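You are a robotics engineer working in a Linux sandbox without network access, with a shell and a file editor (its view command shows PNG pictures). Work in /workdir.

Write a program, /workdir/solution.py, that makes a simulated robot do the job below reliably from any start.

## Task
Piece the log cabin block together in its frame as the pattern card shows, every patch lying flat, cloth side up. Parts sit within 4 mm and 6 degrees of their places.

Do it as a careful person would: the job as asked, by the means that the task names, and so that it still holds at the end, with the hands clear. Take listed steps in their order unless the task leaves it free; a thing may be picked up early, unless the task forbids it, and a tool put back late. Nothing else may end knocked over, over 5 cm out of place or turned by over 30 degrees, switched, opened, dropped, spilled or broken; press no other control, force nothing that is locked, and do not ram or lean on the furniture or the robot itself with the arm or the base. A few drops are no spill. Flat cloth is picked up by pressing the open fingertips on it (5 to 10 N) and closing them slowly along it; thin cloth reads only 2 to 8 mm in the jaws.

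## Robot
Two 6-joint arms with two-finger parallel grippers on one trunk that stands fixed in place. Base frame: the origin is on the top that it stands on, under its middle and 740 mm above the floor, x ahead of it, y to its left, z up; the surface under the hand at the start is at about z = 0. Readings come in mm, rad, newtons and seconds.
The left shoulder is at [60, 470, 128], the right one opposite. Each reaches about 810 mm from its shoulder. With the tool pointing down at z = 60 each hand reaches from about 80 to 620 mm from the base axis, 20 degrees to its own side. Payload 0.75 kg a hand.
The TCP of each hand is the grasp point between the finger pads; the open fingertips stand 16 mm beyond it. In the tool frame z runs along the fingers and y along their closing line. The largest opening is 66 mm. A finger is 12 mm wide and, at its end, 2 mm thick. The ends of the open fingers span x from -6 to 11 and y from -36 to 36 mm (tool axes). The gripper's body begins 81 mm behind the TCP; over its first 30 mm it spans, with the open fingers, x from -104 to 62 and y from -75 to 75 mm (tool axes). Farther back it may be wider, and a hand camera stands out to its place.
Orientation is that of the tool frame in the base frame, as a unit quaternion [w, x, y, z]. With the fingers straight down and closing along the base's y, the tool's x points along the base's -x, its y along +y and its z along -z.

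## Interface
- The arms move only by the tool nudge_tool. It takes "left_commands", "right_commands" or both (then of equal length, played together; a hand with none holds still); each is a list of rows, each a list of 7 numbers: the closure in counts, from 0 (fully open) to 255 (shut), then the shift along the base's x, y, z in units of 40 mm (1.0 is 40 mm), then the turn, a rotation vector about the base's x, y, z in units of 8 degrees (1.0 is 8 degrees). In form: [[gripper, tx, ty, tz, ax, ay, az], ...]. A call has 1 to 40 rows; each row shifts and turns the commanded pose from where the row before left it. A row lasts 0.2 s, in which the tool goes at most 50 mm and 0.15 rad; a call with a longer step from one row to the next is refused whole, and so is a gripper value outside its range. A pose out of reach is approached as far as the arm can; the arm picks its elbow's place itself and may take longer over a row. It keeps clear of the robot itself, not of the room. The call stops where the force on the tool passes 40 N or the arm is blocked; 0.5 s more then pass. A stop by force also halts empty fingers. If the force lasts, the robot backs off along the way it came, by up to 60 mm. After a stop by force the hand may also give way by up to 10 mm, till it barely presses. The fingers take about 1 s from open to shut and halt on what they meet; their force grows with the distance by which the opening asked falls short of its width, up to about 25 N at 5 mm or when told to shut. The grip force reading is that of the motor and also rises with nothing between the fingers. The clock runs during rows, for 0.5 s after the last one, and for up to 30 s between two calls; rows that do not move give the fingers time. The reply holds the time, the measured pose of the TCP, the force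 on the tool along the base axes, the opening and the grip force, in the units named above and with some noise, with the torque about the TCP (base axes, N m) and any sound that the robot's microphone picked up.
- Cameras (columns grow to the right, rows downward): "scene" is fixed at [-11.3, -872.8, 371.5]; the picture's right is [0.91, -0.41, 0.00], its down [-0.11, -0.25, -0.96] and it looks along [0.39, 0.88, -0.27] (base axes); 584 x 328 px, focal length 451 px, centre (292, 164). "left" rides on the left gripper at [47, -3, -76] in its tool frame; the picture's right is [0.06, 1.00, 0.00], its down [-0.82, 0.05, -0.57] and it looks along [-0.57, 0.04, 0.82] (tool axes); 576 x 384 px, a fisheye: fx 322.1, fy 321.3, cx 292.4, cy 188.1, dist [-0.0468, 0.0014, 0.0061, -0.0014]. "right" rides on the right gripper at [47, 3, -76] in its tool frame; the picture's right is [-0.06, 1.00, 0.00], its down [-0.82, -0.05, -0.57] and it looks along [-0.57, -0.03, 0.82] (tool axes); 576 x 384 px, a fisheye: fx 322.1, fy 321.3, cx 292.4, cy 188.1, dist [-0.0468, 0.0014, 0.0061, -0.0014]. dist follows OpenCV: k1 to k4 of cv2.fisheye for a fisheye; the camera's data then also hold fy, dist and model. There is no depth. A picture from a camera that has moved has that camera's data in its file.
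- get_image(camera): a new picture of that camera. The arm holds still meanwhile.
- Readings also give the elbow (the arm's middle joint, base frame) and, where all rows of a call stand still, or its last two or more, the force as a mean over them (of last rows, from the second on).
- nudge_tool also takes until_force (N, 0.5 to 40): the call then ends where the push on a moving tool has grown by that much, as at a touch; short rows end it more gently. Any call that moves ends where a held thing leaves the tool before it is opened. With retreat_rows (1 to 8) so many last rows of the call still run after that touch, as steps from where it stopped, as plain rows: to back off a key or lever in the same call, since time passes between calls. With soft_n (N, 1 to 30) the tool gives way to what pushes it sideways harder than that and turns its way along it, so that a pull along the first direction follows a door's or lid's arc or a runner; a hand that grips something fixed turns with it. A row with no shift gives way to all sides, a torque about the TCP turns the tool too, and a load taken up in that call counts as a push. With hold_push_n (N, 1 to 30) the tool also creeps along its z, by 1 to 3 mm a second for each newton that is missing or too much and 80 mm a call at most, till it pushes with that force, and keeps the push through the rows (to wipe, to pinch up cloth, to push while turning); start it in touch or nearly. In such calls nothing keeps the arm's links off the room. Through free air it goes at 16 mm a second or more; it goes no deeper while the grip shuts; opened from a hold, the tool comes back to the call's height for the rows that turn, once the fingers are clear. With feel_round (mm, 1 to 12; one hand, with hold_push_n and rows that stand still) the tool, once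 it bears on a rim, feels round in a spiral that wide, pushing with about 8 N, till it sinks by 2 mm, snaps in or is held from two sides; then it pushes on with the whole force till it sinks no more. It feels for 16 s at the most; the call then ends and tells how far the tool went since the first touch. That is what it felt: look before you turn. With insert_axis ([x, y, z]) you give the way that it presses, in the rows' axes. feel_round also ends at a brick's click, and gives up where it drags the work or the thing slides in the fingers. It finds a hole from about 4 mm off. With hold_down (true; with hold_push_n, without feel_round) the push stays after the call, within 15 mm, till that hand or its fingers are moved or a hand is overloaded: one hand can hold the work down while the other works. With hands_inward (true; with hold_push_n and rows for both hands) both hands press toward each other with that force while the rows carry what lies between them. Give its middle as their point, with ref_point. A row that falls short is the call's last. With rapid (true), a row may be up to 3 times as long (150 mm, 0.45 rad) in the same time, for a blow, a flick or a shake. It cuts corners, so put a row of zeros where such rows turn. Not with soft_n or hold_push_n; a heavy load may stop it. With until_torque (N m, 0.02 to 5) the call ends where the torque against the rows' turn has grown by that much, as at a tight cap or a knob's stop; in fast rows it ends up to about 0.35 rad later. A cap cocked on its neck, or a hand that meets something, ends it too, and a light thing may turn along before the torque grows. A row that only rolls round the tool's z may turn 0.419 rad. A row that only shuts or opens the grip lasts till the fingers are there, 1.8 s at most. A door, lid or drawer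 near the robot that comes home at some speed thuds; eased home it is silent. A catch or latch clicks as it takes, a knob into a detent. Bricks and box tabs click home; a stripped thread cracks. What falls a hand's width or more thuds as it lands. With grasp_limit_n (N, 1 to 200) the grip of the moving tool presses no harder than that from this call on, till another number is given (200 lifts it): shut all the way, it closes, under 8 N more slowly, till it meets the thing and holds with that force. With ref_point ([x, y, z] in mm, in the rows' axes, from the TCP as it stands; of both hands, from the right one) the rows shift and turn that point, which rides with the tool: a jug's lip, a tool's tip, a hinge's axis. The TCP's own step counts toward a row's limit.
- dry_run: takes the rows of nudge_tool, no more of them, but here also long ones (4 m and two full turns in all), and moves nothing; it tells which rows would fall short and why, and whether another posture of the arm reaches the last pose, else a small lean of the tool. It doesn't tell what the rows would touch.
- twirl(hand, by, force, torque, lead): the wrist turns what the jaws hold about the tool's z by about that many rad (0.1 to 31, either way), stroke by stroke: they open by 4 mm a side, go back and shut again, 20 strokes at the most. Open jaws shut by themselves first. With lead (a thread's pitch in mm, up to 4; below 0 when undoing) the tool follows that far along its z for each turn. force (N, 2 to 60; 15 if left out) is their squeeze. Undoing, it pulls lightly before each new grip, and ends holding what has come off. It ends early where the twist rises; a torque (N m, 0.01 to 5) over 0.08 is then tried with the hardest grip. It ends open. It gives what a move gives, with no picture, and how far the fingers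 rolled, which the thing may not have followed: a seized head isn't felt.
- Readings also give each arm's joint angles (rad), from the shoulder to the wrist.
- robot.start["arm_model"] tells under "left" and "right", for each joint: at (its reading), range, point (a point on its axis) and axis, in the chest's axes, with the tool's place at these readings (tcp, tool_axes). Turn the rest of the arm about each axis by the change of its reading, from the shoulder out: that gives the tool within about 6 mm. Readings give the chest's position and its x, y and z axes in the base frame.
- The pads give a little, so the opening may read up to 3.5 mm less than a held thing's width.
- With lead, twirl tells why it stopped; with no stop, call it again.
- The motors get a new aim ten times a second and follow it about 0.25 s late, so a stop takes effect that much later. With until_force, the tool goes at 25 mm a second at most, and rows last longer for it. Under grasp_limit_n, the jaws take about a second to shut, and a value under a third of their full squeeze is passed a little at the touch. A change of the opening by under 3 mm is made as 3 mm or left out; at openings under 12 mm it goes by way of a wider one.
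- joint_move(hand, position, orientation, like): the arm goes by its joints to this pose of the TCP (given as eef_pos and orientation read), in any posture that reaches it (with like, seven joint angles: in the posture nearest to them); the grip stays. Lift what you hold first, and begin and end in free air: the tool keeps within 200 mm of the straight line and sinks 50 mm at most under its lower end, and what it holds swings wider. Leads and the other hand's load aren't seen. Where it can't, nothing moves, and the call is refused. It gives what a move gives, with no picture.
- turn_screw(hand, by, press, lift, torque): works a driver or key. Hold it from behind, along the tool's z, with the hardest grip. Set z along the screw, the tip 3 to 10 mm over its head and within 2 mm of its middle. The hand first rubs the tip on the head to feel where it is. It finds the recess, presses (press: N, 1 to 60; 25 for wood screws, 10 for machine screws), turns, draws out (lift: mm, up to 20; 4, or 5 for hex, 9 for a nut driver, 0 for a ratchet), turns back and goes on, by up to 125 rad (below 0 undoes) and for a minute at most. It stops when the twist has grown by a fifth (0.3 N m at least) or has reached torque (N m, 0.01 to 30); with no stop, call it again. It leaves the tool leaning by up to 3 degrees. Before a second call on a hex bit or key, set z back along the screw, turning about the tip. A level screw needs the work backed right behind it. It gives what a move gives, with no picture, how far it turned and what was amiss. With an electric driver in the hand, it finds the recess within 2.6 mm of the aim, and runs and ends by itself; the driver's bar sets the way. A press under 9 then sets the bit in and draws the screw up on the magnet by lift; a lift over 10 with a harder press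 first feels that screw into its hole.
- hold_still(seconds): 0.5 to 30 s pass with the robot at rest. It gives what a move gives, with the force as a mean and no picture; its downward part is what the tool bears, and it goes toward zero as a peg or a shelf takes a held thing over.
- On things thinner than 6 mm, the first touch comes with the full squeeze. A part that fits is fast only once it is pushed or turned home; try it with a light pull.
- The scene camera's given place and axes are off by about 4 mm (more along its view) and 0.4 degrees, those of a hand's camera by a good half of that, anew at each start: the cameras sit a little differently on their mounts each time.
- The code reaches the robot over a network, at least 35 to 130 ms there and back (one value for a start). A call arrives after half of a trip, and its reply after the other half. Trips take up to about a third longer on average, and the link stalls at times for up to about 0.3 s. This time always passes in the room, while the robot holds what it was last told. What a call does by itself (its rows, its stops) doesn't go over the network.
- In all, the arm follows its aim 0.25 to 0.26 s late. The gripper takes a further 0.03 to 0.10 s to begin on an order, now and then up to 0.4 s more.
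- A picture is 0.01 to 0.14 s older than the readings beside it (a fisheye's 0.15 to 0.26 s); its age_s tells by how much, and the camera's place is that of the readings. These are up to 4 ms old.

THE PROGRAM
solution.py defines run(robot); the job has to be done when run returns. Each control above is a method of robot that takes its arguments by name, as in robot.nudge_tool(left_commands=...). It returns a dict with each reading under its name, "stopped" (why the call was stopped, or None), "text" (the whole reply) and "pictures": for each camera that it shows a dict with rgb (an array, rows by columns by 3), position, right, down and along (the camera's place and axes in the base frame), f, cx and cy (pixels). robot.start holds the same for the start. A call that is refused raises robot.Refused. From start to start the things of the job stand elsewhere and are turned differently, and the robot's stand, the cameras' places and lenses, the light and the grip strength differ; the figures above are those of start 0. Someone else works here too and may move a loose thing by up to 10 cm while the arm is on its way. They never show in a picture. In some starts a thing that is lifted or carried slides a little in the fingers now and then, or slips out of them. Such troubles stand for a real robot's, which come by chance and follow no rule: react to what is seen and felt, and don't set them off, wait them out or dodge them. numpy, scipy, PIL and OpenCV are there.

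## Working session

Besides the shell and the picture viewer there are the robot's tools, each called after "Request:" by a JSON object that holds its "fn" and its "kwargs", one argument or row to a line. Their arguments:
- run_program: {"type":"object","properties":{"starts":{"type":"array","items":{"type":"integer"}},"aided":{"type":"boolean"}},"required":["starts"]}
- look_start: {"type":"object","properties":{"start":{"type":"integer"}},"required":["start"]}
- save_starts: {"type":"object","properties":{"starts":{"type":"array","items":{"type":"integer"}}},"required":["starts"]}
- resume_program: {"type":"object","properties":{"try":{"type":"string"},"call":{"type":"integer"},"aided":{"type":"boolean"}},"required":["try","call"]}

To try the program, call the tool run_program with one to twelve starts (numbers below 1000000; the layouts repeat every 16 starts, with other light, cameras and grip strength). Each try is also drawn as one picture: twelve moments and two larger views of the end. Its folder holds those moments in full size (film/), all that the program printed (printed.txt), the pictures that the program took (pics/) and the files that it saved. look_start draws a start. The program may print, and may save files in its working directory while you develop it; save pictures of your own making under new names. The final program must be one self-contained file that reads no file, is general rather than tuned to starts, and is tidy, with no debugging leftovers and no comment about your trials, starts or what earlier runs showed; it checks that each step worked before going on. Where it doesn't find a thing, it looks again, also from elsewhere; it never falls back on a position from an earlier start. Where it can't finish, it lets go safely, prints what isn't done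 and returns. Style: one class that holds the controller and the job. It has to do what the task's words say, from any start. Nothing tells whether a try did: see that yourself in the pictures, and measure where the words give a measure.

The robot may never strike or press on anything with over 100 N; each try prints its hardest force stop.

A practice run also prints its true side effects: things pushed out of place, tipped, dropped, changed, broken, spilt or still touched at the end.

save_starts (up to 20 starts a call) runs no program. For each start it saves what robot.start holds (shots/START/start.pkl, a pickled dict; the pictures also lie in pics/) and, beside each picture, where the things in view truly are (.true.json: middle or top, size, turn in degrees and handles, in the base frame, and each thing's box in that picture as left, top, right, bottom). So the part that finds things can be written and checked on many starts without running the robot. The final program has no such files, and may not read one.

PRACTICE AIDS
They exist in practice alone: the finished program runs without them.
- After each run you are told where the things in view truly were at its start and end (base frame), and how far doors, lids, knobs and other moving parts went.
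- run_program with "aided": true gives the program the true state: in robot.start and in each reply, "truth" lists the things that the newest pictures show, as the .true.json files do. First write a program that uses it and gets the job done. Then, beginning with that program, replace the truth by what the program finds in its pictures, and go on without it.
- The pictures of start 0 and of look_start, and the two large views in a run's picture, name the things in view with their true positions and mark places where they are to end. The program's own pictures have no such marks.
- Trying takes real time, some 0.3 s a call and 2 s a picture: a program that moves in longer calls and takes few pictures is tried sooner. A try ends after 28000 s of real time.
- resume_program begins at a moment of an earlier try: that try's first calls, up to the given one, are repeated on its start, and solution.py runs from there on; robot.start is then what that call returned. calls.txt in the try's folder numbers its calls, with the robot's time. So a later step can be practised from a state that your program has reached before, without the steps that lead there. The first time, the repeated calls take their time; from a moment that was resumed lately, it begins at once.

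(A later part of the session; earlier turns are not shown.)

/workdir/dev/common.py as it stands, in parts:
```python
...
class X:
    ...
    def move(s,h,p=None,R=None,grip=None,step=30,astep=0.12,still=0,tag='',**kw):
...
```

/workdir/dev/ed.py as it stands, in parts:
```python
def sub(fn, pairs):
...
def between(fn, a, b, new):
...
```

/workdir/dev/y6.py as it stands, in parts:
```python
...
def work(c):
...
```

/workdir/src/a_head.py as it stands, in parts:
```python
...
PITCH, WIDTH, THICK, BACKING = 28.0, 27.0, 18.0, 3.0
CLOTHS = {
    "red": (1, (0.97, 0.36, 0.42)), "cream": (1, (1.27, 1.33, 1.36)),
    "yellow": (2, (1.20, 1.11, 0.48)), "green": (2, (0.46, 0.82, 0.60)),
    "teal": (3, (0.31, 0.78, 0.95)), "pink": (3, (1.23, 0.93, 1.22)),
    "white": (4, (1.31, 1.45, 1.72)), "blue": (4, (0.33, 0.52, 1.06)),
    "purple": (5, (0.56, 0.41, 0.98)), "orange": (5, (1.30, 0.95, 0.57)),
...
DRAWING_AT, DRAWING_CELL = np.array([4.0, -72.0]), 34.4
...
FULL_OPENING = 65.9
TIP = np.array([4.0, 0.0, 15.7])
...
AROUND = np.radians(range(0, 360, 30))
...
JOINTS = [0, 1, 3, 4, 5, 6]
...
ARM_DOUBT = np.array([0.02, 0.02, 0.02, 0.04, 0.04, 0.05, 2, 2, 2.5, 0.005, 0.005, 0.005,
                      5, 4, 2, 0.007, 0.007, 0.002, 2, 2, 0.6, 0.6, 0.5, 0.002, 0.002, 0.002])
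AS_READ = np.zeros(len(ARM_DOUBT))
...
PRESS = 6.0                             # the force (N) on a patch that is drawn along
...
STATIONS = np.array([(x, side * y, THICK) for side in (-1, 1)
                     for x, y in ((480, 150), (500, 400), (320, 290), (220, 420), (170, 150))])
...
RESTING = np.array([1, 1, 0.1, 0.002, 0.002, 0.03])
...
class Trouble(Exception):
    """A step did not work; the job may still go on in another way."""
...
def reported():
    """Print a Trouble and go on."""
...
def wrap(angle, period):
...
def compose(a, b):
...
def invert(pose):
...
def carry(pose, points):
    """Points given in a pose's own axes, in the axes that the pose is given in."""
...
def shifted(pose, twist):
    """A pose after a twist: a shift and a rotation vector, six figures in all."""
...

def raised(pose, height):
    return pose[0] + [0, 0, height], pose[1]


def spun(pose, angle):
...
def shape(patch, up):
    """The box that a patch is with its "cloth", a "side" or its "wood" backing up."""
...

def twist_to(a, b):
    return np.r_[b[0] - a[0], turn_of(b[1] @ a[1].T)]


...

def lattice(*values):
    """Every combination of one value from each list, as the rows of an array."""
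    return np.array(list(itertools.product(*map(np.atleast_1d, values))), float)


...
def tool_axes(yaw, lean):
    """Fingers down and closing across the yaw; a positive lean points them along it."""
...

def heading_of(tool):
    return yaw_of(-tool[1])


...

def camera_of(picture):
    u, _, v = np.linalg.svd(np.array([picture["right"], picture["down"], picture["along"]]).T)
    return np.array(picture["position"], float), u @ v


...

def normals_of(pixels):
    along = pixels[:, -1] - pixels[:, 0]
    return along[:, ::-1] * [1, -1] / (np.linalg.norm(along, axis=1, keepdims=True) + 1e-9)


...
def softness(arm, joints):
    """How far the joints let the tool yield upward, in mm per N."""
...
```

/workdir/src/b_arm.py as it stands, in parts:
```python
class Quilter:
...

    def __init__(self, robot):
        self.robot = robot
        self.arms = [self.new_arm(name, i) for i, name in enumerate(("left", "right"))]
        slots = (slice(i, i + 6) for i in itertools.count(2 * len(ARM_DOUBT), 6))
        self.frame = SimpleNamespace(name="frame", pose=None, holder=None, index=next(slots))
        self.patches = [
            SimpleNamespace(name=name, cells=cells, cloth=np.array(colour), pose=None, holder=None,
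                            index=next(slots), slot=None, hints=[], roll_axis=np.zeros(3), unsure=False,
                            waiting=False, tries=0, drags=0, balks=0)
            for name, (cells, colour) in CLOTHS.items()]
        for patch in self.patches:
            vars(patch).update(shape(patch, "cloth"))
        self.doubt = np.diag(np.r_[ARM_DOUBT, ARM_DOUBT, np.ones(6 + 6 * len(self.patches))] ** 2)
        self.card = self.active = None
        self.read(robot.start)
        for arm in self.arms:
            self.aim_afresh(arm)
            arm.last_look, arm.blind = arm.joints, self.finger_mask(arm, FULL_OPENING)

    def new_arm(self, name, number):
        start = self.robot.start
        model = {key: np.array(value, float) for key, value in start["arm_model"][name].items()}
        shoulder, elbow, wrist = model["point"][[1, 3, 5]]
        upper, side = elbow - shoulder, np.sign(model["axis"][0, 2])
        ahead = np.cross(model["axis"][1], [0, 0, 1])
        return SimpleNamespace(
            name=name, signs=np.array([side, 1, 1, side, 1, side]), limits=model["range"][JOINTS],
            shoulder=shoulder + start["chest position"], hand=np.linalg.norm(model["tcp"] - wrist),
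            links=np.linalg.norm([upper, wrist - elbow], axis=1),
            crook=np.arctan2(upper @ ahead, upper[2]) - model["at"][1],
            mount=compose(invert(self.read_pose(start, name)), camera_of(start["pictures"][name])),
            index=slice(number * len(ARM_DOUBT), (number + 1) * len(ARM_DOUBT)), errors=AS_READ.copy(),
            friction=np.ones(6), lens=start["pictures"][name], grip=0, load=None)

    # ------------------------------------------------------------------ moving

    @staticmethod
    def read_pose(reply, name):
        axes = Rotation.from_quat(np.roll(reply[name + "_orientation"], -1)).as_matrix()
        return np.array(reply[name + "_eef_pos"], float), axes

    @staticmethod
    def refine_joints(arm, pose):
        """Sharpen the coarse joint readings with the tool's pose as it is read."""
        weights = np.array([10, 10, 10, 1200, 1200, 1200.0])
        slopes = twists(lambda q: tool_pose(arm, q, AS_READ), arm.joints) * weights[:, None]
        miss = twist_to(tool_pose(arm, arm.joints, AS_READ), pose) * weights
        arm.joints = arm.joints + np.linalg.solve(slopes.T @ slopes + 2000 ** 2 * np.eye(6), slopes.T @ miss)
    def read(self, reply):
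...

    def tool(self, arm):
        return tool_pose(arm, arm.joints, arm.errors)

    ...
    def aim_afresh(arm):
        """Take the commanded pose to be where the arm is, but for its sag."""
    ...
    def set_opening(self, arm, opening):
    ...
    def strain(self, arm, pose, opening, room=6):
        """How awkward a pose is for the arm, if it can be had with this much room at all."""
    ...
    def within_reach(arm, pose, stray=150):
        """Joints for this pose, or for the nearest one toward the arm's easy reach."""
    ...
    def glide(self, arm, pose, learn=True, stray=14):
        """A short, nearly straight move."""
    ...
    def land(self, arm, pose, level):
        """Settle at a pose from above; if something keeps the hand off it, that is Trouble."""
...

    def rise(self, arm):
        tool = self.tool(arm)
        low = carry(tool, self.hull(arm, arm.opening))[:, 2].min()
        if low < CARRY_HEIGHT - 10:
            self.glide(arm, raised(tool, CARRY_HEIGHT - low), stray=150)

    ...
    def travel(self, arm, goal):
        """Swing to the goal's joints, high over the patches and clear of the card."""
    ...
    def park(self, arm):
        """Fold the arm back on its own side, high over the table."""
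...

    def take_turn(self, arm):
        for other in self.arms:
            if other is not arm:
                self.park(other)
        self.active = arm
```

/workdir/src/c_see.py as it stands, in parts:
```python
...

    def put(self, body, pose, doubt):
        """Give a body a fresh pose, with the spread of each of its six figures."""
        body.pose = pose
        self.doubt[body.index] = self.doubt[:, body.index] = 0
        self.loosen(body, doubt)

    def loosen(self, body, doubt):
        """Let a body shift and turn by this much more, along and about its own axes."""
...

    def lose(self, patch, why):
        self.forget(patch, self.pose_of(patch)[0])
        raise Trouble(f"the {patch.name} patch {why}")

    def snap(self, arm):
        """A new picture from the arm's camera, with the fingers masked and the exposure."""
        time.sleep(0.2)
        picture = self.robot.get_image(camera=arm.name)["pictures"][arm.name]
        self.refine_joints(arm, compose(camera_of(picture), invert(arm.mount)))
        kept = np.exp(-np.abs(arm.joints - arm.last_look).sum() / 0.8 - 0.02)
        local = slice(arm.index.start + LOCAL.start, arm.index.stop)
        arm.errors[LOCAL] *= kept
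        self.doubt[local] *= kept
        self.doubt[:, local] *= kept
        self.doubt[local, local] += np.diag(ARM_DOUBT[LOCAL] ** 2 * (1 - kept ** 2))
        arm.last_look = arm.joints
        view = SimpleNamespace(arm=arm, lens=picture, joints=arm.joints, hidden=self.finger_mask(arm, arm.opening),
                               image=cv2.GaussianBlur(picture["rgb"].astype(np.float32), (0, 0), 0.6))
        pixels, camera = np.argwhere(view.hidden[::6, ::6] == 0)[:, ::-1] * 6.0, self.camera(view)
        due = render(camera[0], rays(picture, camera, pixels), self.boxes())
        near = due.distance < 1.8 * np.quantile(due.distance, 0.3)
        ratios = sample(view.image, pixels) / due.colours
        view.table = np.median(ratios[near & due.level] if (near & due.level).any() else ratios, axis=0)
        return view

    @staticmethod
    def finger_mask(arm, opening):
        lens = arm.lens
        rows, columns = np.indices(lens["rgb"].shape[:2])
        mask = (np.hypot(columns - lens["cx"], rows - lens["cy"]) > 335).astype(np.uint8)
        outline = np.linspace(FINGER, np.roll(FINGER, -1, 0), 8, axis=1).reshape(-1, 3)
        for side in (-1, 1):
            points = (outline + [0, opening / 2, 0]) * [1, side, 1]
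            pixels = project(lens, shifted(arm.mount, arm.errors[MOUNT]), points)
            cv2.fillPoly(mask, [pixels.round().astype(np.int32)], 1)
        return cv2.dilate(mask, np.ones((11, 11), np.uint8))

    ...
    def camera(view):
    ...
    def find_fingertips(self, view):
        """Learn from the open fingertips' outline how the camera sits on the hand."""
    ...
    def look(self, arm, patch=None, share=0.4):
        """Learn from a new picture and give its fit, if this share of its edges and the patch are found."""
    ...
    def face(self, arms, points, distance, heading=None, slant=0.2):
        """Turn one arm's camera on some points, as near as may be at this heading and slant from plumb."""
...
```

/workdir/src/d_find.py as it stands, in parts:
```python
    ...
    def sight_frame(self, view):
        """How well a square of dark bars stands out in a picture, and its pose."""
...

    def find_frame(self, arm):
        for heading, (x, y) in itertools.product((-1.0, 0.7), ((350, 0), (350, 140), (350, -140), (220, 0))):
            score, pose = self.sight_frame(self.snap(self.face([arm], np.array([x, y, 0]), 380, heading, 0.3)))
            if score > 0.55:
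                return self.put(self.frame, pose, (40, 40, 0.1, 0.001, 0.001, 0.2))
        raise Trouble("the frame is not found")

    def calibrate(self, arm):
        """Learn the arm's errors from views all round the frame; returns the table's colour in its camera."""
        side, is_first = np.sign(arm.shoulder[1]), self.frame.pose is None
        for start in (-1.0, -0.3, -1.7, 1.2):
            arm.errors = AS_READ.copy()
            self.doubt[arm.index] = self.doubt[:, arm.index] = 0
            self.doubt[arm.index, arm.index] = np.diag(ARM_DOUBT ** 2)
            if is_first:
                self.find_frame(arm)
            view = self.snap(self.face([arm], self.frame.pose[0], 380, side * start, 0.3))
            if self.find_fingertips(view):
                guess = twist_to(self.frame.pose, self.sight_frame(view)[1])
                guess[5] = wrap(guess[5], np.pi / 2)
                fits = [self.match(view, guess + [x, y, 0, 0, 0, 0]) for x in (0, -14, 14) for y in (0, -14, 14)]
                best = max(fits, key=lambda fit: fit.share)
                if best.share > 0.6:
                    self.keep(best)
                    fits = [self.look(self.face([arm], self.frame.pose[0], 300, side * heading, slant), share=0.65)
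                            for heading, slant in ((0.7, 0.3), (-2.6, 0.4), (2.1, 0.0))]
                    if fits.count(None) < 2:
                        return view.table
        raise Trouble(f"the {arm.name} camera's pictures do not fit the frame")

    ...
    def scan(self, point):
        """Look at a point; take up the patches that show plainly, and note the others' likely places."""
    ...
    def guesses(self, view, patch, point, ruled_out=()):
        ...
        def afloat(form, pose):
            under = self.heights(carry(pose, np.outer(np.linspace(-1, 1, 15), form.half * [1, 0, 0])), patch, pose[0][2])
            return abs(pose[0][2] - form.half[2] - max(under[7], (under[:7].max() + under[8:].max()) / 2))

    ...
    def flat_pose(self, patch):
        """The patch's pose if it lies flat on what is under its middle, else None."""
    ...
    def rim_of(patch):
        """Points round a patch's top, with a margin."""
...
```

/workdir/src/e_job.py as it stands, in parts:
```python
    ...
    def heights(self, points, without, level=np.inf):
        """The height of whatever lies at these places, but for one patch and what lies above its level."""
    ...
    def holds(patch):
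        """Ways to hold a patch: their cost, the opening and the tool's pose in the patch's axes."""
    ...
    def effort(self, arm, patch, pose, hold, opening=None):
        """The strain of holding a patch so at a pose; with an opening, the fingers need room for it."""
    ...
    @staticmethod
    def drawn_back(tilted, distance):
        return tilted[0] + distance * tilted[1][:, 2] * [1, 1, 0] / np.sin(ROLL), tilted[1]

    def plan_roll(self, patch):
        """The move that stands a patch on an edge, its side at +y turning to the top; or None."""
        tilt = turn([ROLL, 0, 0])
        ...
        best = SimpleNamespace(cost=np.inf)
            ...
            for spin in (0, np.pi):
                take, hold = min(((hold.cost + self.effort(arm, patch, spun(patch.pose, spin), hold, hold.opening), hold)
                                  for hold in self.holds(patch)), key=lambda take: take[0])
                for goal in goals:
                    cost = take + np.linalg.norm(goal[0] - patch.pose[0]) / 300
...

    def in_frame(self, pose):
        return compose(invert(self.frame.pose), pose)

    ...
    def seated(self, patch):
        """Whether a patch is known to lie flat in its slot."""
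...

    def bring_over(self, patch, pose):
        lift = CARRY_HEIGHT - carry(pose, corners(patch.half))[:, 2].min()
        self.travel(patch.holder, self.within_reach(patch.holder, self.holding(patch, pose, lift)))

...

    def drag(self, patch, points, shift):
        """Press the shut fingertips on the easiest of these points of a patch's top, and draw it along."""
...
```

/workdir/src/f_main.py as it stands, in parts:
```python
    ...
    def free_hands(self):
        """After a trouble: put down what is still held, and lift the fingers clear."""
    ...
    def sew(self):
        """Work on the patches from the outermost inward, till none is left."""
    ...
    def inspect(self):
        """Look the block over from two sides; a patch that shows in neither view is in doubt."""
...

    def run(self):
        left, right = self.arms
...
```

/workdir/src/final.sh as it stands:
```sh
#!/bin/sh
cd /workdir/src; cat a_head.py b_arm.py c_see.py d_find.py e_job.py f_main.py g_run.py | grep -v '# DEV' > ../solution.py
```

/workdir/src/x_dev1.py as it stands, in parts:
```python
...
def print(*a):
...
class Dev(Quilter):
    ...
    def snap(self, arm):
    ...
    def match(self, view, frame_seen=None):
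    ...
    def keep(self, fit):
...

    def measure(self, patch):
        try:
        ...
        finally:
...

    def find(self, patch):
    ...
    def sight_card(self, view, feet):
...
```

```bash
cd /workdir/dev && python3 - <<'E'
from ed import *
fn='/workdir/src/a_head.py'; s=open(fn).read()
# keep the twist helpers next to the other pose helpers
i=s.index('def twist_to(a, b):'); j=s.index('def lattice(')
block=s[i:j]; s=s[:i]+s[j:]
s=s.replace('def raised(pose, height):', block+'def raised(pose, height):')
open(fn,'w').write(s)
sub('a_head.py',[
('''def heading_of(tool):''','''def heading_of(tool):
    """The yaw from which tool_axes makes the axes of this pose."""'''),
('''def normals_of(pixels):''','''def normals_of(pixels):
    """The outward direction across each stretch of an outline in a picture."""'''),
('''def camera_of(picture):''','''def camera_of(picture):
    """The camera's pose as it is read."""'''),
])
between('b_arm.py','''    def __init__(self, robot):''','''    # ------------------------------------------------------------------ moving''','''    def __init__(self, robot):
        self.robot = robot
        self.arms = [self.new_arm(name, number) for number, name in enumerate(("left", "right"))]
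        # The filter's state is each arm's errors and each body's pose; an index tells which figures are whose.
        indices = (slice(first, first + 6) for first in itertools.count(2 * len(ARM_DOUBT), 6))
        self.frame = SimpleNamespace(name="frame", index=next(indices), pose=None, holder=None)
        self.patches = [self.new_patch(name, next(indices)) for name in CLOTHS]
        self.doubt = np.diag(np.r_[ARM_DOUBT, ARM_DOUBT, np.ones(6 + 6 * len(self.patches))] ** 2)
        self.card = None    # the pattern card's pose
        self.active = None  # the arm at work; the other one is parked
        self.read(robot.start)
        for arm in self.arms:
            self.aim_afresh(arm)
            arm.last_look, arm.blind = arm.joints, self.finger_mask(arm, FULL_OPENING)

    def new_arm(self, name, number):
        """An arm's build, its camera and its state, from what the robot tells at the start."""
        start = self.robot.start
        model = {key: np.array(value, float) for key, value in start["arm_model"][name].items()}
        shoulder, elbow, wrist = model["point"][[1, 3, 5]]
        upper, side = elbow - shoulder, np.sign(model["axis"][0, 2])
        ahead = np.cross(model["axis"][1], [0, 0, 1])
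        return SimpleNamespace(
            name=name, signs=np.array([side, 1, 1, side, 1, side]), limits=model["range"][JOINTS],
            shoulder=shoulder + start["chest position"], hand=np.linalg.norm(model["tcp"] - wrist),
            links=np.linalg.norm([upper, wrist - elbow], axis=1),
            crook=np.arctan2(upper @ ahead, upper[2]) - model["at"][1],
            mount=compose(invert(self.read_pose(start, name)), camera_of(start["pictures"][name])),
            index=slice(number * len(ARM_DOUBT), (number + 1) * len(ARM_DOUBT)), errors=AS_READ.copy(),
            friction=np.ones(6), lens=start["pictures"][name], grip=0, load=None)

    @staticmethod
    def new_patch(name, index):
        cells, colour = CLOTHS[name]
        patch = SimpleNamespace(
            name=name, cells=cells, cloth=np.array(colour), index=index,
            slot=None,              # where it belongs: x, y and yaw in the frame's axes
            pose=None,              # in its holder's tool axes while it is held; None while it is lost
            holder=None,
            hints=[],               # where to search for it first
            roll_axis=np.zeros(3),  # about which axis it was last rolled over
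            unsure=False,           # it was touched and has not been measured since
            waiting=False,          # it can be moved only once other patches have made room
            tries=0, drags=0,
            balks=0)                # failed picks in a row
        vars(patch).update(shape(patch, "cloth"))
        return patch

''')
sub('b_arm.py',[
('''    def tool(self, arm):
        return''','''    @staticmethod
    def tool(arm):
        """The tool's true pose, so far as the arm's errors are known."""
        return'''),
('''    def rise(self, arm):
''','''    def rise(self, arm):
        """Lift the hand, and what it holds, clear of the patches."""
'''),
('''    def take_turn(self, arm):
''','''    def take_turn(self, arm):
        """Make room for one arm to work."""
'''),
])
sub('c_see.py',[
('''        time.sleep(0.2)
''','''        time.sleep(0.2)  # a picture is a little old when it comes, and is to show the arm at rest
'''),
('''        kept = np.exp(''','''        # What was learnt for one posture alone fades as the arm moves away from it.
        kept = np.exp('''),
('''    def finger_mask(arm, opening):
''','''    def finger_mask(arm, opening):
        """Which pixels of the arm's camera show its own fingers, or lie outside the lens's circle."""
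'''),
('''    def put(self, body, pose, doubt):''','''    def put(self, body, pose, doubt):'''),
('''    def lose(self, patch, why):
''','''    def lose(self, patch, why):
        """Give up a patch's pose, and the step that needed it."""
'''),
])
sub('d_find.py',[
('''    def find_frame(self, arm):
        for heading''','''    def find_frame(self, arm):
        """Look over the middle of the table till the frame shows."""
        for heading'''),
('''            under = self.heights(carry(pose, np.outer(np.linspace(-1, 1, 15), form.half * [1, 0, 0])), patch, pose[0][2])
''','''            spine = carry(pose, lattice(np.linspace(-1, 1, 15), 0, 0) * form.half)
            under = self.heights(spine, patch, pose[0][2])
'''),
])
between('d_find.py','''    def calibrate(self, arm):''','''    @staticmethod
    def freedom''','''    def first_fit(self, arm, heading):
        """Start an arm's errors afresh and fit them to one view of the frame; returns that view."""
        view = self.snap(self.face([arm], self.frame.pose[0], 380, heading, 0.3))
        if not self.find_fingertips(view):
            raise Trouble(f"the {arm.name} camera does not make out the fingertips")
        guess = twist_to(self.frame.pose, self.sight_frame(view)[1])
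        guess[5] = wrap(guess[5], np.pi / 2)
        fits = [self.match(view, guess + offset) for offset in lattice((0, -14, 14), (0, -14, 14), 0, 0, 0, 0)]
        best = max(fits, key=lambda fit: fit.share)
        if best.share < 0.6:
            raise Trouble(f"the {arm.name} camera's picture does not fit the frame")
        self.keep(best)
        return view

    def calibrate(self, arm):
        """Learn the arm's errors from views all round the frame; returns the table's colour in its camera."""
        side, is_first = np.sign(arm.shoulder[1]), self.frame.pose is None
        for start in (-1.0, -0.3, -1.7, 1.2):
            with reported():
                arm.errors = AS_READ.copy()
                self.doubt[arm.index] = self.doubt[:, arm.index] = 0
                self.doubt[arm.index, arm.index] = np.diag(ARM_DOUBT ** 2)
                if is_first:
                    self.find_frame(arm)
                view = self.first_fit(arm, side * start)
                fits = [self.look(self.face([arm], self.frame.pose[0], 300, side * heading, slant), share=0.65)
                        for heading, slant in ((0.7, 0.3), (-2.6, 0.4), (2.1, 0.0))]
                if fits.count(None) < 2:
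                    return view.table
        raise Trouble(f"the {arm.name} arm's errors could not be learnt")

    def read_card(self, arm, table):
        """Find the pattern card behind the frame, and read each patch's slot from its drawing."""
        def best_card(point, feet):
            view = self.snap(self.face([arm], point, 430, 0, 0.9))
            view.table = table
            foot = self.sight_card(view, feet).foot
            near = lattice(range(-12, 13, 3), range(-12, 13, 3), np.radians(range(-6, 7, 2)))
            return self.sight_card(view, foot + near)

        for ahead, aside in itertools.product((300, 220), (0, 150, -150)):
            x, y, _ = self.frame.pose[0] + [ahead, aside, 0]
            feet = [x, y, 0] + lattice(range(-220, 60, 12), range(-220, 220, 12), np.radians(range(-24, 25, 8)))
            with reported():
                best = best_card(np.array([x, y + DRAWING_AT[1], 100]), feet)
                if best.cost < 0.55 and best.hidden > 0.03:
                    best = best_card(carry(best.card, np.r_[DRAWING_AT, 0]), feet)
                if best.cost < 0.35 and best.hidden < 0.2:
                    self.card = best.card
                    for patch, slot in zip(self.patches, best.slots):
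                        patch.slot = slot
                    return
        raise Trouble("the pattern card is not found")

''')
sub('d_find.py',[('''"""Start an arm's errors afresh and fit them to one view of the frame; returns that view."""''','''"""Fit an arm's errors to one view of the frame, which is known only roughly; returns that view."""''')])
between('d_find.py','''    def measure(self, patch):''',None,'''    def flatten(self, patch, flat):
        """Tell the filter that a patch has the height and the tilt of this flat pose."""
        rows = np.arange(len(self.doubt))[patch.index][2:5]
        gain = self.doubt[:, rows] @ np.linalg.inv(self.doubt[np.ix_(rows, rows)] + np.diag(RESTING[2:5] ** 2))
        self.keep(SimpleNamespace(change=gain @ twist_to(patch.pose, flat)[2:5],
                                  doubt=self.doubt - gain @ self.doubt[rows]))

    def measure(self, patch):
        """Look at a patch from where the hand is and from other sides, to learn how it lies."""
        self.loosen(patch, self.freedom(patch))
        self.look(self.active, patch)
        heading, found = heading_of(self.tool(self.active)), 0
        for step in (2.3, -2.3, 0):
            arm = self.face(self.arms, self.rim_of(patch), 150 + 1.3 * patch.half[0], heading + step, 0.45)
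            if self.look(arm, patch):
                flat, found = self.flat_pose(patch), found + 1
                if flat is not None:
                    self.flatten(patch, flat)
                if flat is not None or found == 2:
                    patch.unsure = False
                    return
        self.lose(patch, "is not where it should be")
''')
sub('e_job.py',[
('''                take, hold = min(((hold.cost + self.effort(arm, patch, spun(patch.pose, spin), hold, hold.opening), hold)
                                  for hold in self.holds(patch)), key=lambda take: take[0])
''','''                start = spun(patch.pose, spin)
                take, hold = min(((hold.cost + self.effort(arm, patch, start, hold, hold.opening), hold)
                                  for hold in self.holds(patch)), key=lambda option: option[0])
'''),
('''    def drawn_back(tilted, distance):
''','''    def drawn_back(tilted, distance):
        """A tilted patch's pose, moved level by this distance toward the hand that holds it."""
'''),
('''    def bring_over(self, patch, pose):
''','''    def bring_over(self, patch, pose):
        """Carry the held patch to above a pose."""
'''),
('''    def in_frame(self, pose):''','''    def plan_drag(self, points, shift):
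        """The easiest way to press on one of these points of a patch's top and draw it along by a shift."""
        options = []
        for arm, point, yaw, lean in itertools.product(self.arms, points, AROUND, np.radians(range(-20, 21, 10))):
            slip = 0.7 if lean else 0.15  # only upright fingers bear on their pads
            stroke, axes = shift * min(1 / (1 - slip), WIDTH / np.hypot(*shift)), tool_axes(yaw, lean)
            pose = point - np.r_[slip * stroke / 2, 0] - axes @ TIP, axes
            cost = (self.strain(arm, pose, 0) + 8 * slip + (lean / 0.26) ** 2 + np.linalg.norm(point - points[0]) / 40
                    + (arm is not self.active) + 0.2 * abs(wrap(yaw - heading_of(self.tool(arm)), 2 * np.pi)))
            options.append(SimpleNamespace(cost=cost, arm=arm, pose=pose, stroke=stroke, shift=(1 - slip) * stroke))
        return min(options, key=by_cost)

    def in_frame(self, pose):'''),
])
between('e_job.py','''    def drag(self, patch, points, shift):''','''    @staticmethod
    def press_points''','''    def stroke(self, arm, pose, stroke):
        """From just above a pose, press the fingertips down, draw them along level and lift them."""
        depth = np.clip(PRESS * softness(arm, arm.joints), 1.5, 8)
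        for deeper in (0, 1.5, 3):
            self.glide(arm, raised(pose, -depth - deeper), learn=False)
            if arm.force[2] > PRESS:
                break
        pressed, lead = self.tool(arm), np.zeros(2)
        for _ in range(6):
            rest = stroke - (carry(self.tool(arm), TIP) - carry(pressed, TIP))[:2]
            if rest @ stroke < 0.3 * np.hypot(*stroke):
                break
            lead += rest
            self.glide(arm, shifted(pressed, np.r_[lead, -depth, 0, 0, 0]), learn=False)
        self.glide(arm, raised(self.tool(arm), 12), learn=False)

    def drag(self, patch, points, shift):
        """Draw a patch along under the shut fingertips, which press on one of these points."""
        move, patch.balks = self.plan_drag(points, shift), 0
        if move.cost == np.inf:
            raise Trouble(f"no hand reaches the {patch.name} patch")
        arm = move.arm
        self.take_turn(arm)
        self.rise(arm)
        self.set_opening(arm, 0)
        self.travel(arm, self.within_reach(arm, raised(move.pose, 35)))
        self.look(arm)
        patch.unsure, patch.drags = True, patch.drags + 1
        self.land(arm, raised(move.pose, 5), 1.5)
        self.stroke(arm, move.pose, move.stroke)
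        patch.pose = shifted(patch.pose, np.r_[move.shift, 0, 0, 0, 0])
        self.rise(arm)

''')
between('f_main.py','''    def run(self):''',None,'''    def survey(self):
        """Learn the arms' errors, read the card and find the frame and every patch."""
        left, right = self.arms
        self.read_card(left, self.calibrate(left))
        self.calibrate(right)
        for station in STATIONS:
            with reported():
                self.scan(station)
        for patch in reversed(self.patches):
            if patch.pose is None:
                with reported():
                    self.find(patch)

    def withdraw(self):
        """Let go, fold both arms back, and say what is not done."""
        for _ in range(2):
            with reported():
                self.free_hands()
        for arm in self.arms:
            with reported():
                self.park(arm)
        undone = [patch.name for patch in self.patches if not self.seated(patch)]
        print("Not in place: " + ", ".join(undone) if undone else "The block is pieced together.")

    def run(self):
        """Do the job; however it ends, the hands are left empty and clear of the work."""
        try:
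            with reported():
                self.survey()
                for _ in range(3):
                    self.sew()
                    if self.inspect():
                        break
        finally:
            self.withdraw()
''')
E
cd ../src && ./final.sh && awk 'length>120{print NR": "length": "$0}' ../solution.py; ./build.sh x_dev1.py x_run2.py && python3 -m py_compile ../solution.py && echo ok; grep -n "drawn_back" -A3 e_job.py | head -12
```

```text
ok
102:    def drawn_back(tilted, distance):
103-        """A tilted patch's pose, moved level by this distance toward the hand that holds it."""
104-        return tilted[0] + distance * tilted[1][:, 2] * [1, 1, 0] / np.sin(ROLL), tilted[1]
105-
--
122:                                    for pose in (goal, self.drawn_back(goal, 24)))
123-                    if cost < best.cost:
124-                        best = SimpleNamespace(cost=cost, arm=arm, hold=hold, spin=spin, goal=spun(goal, spin),
125-                                               finish=self.roll_over)
--
279:        steps = [self.holding(patch, self.drawn_back(pose, distance), -3) for distance in (0, 11, 24)]
280-        self.glide(arm, steps[0], learn=False)
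```

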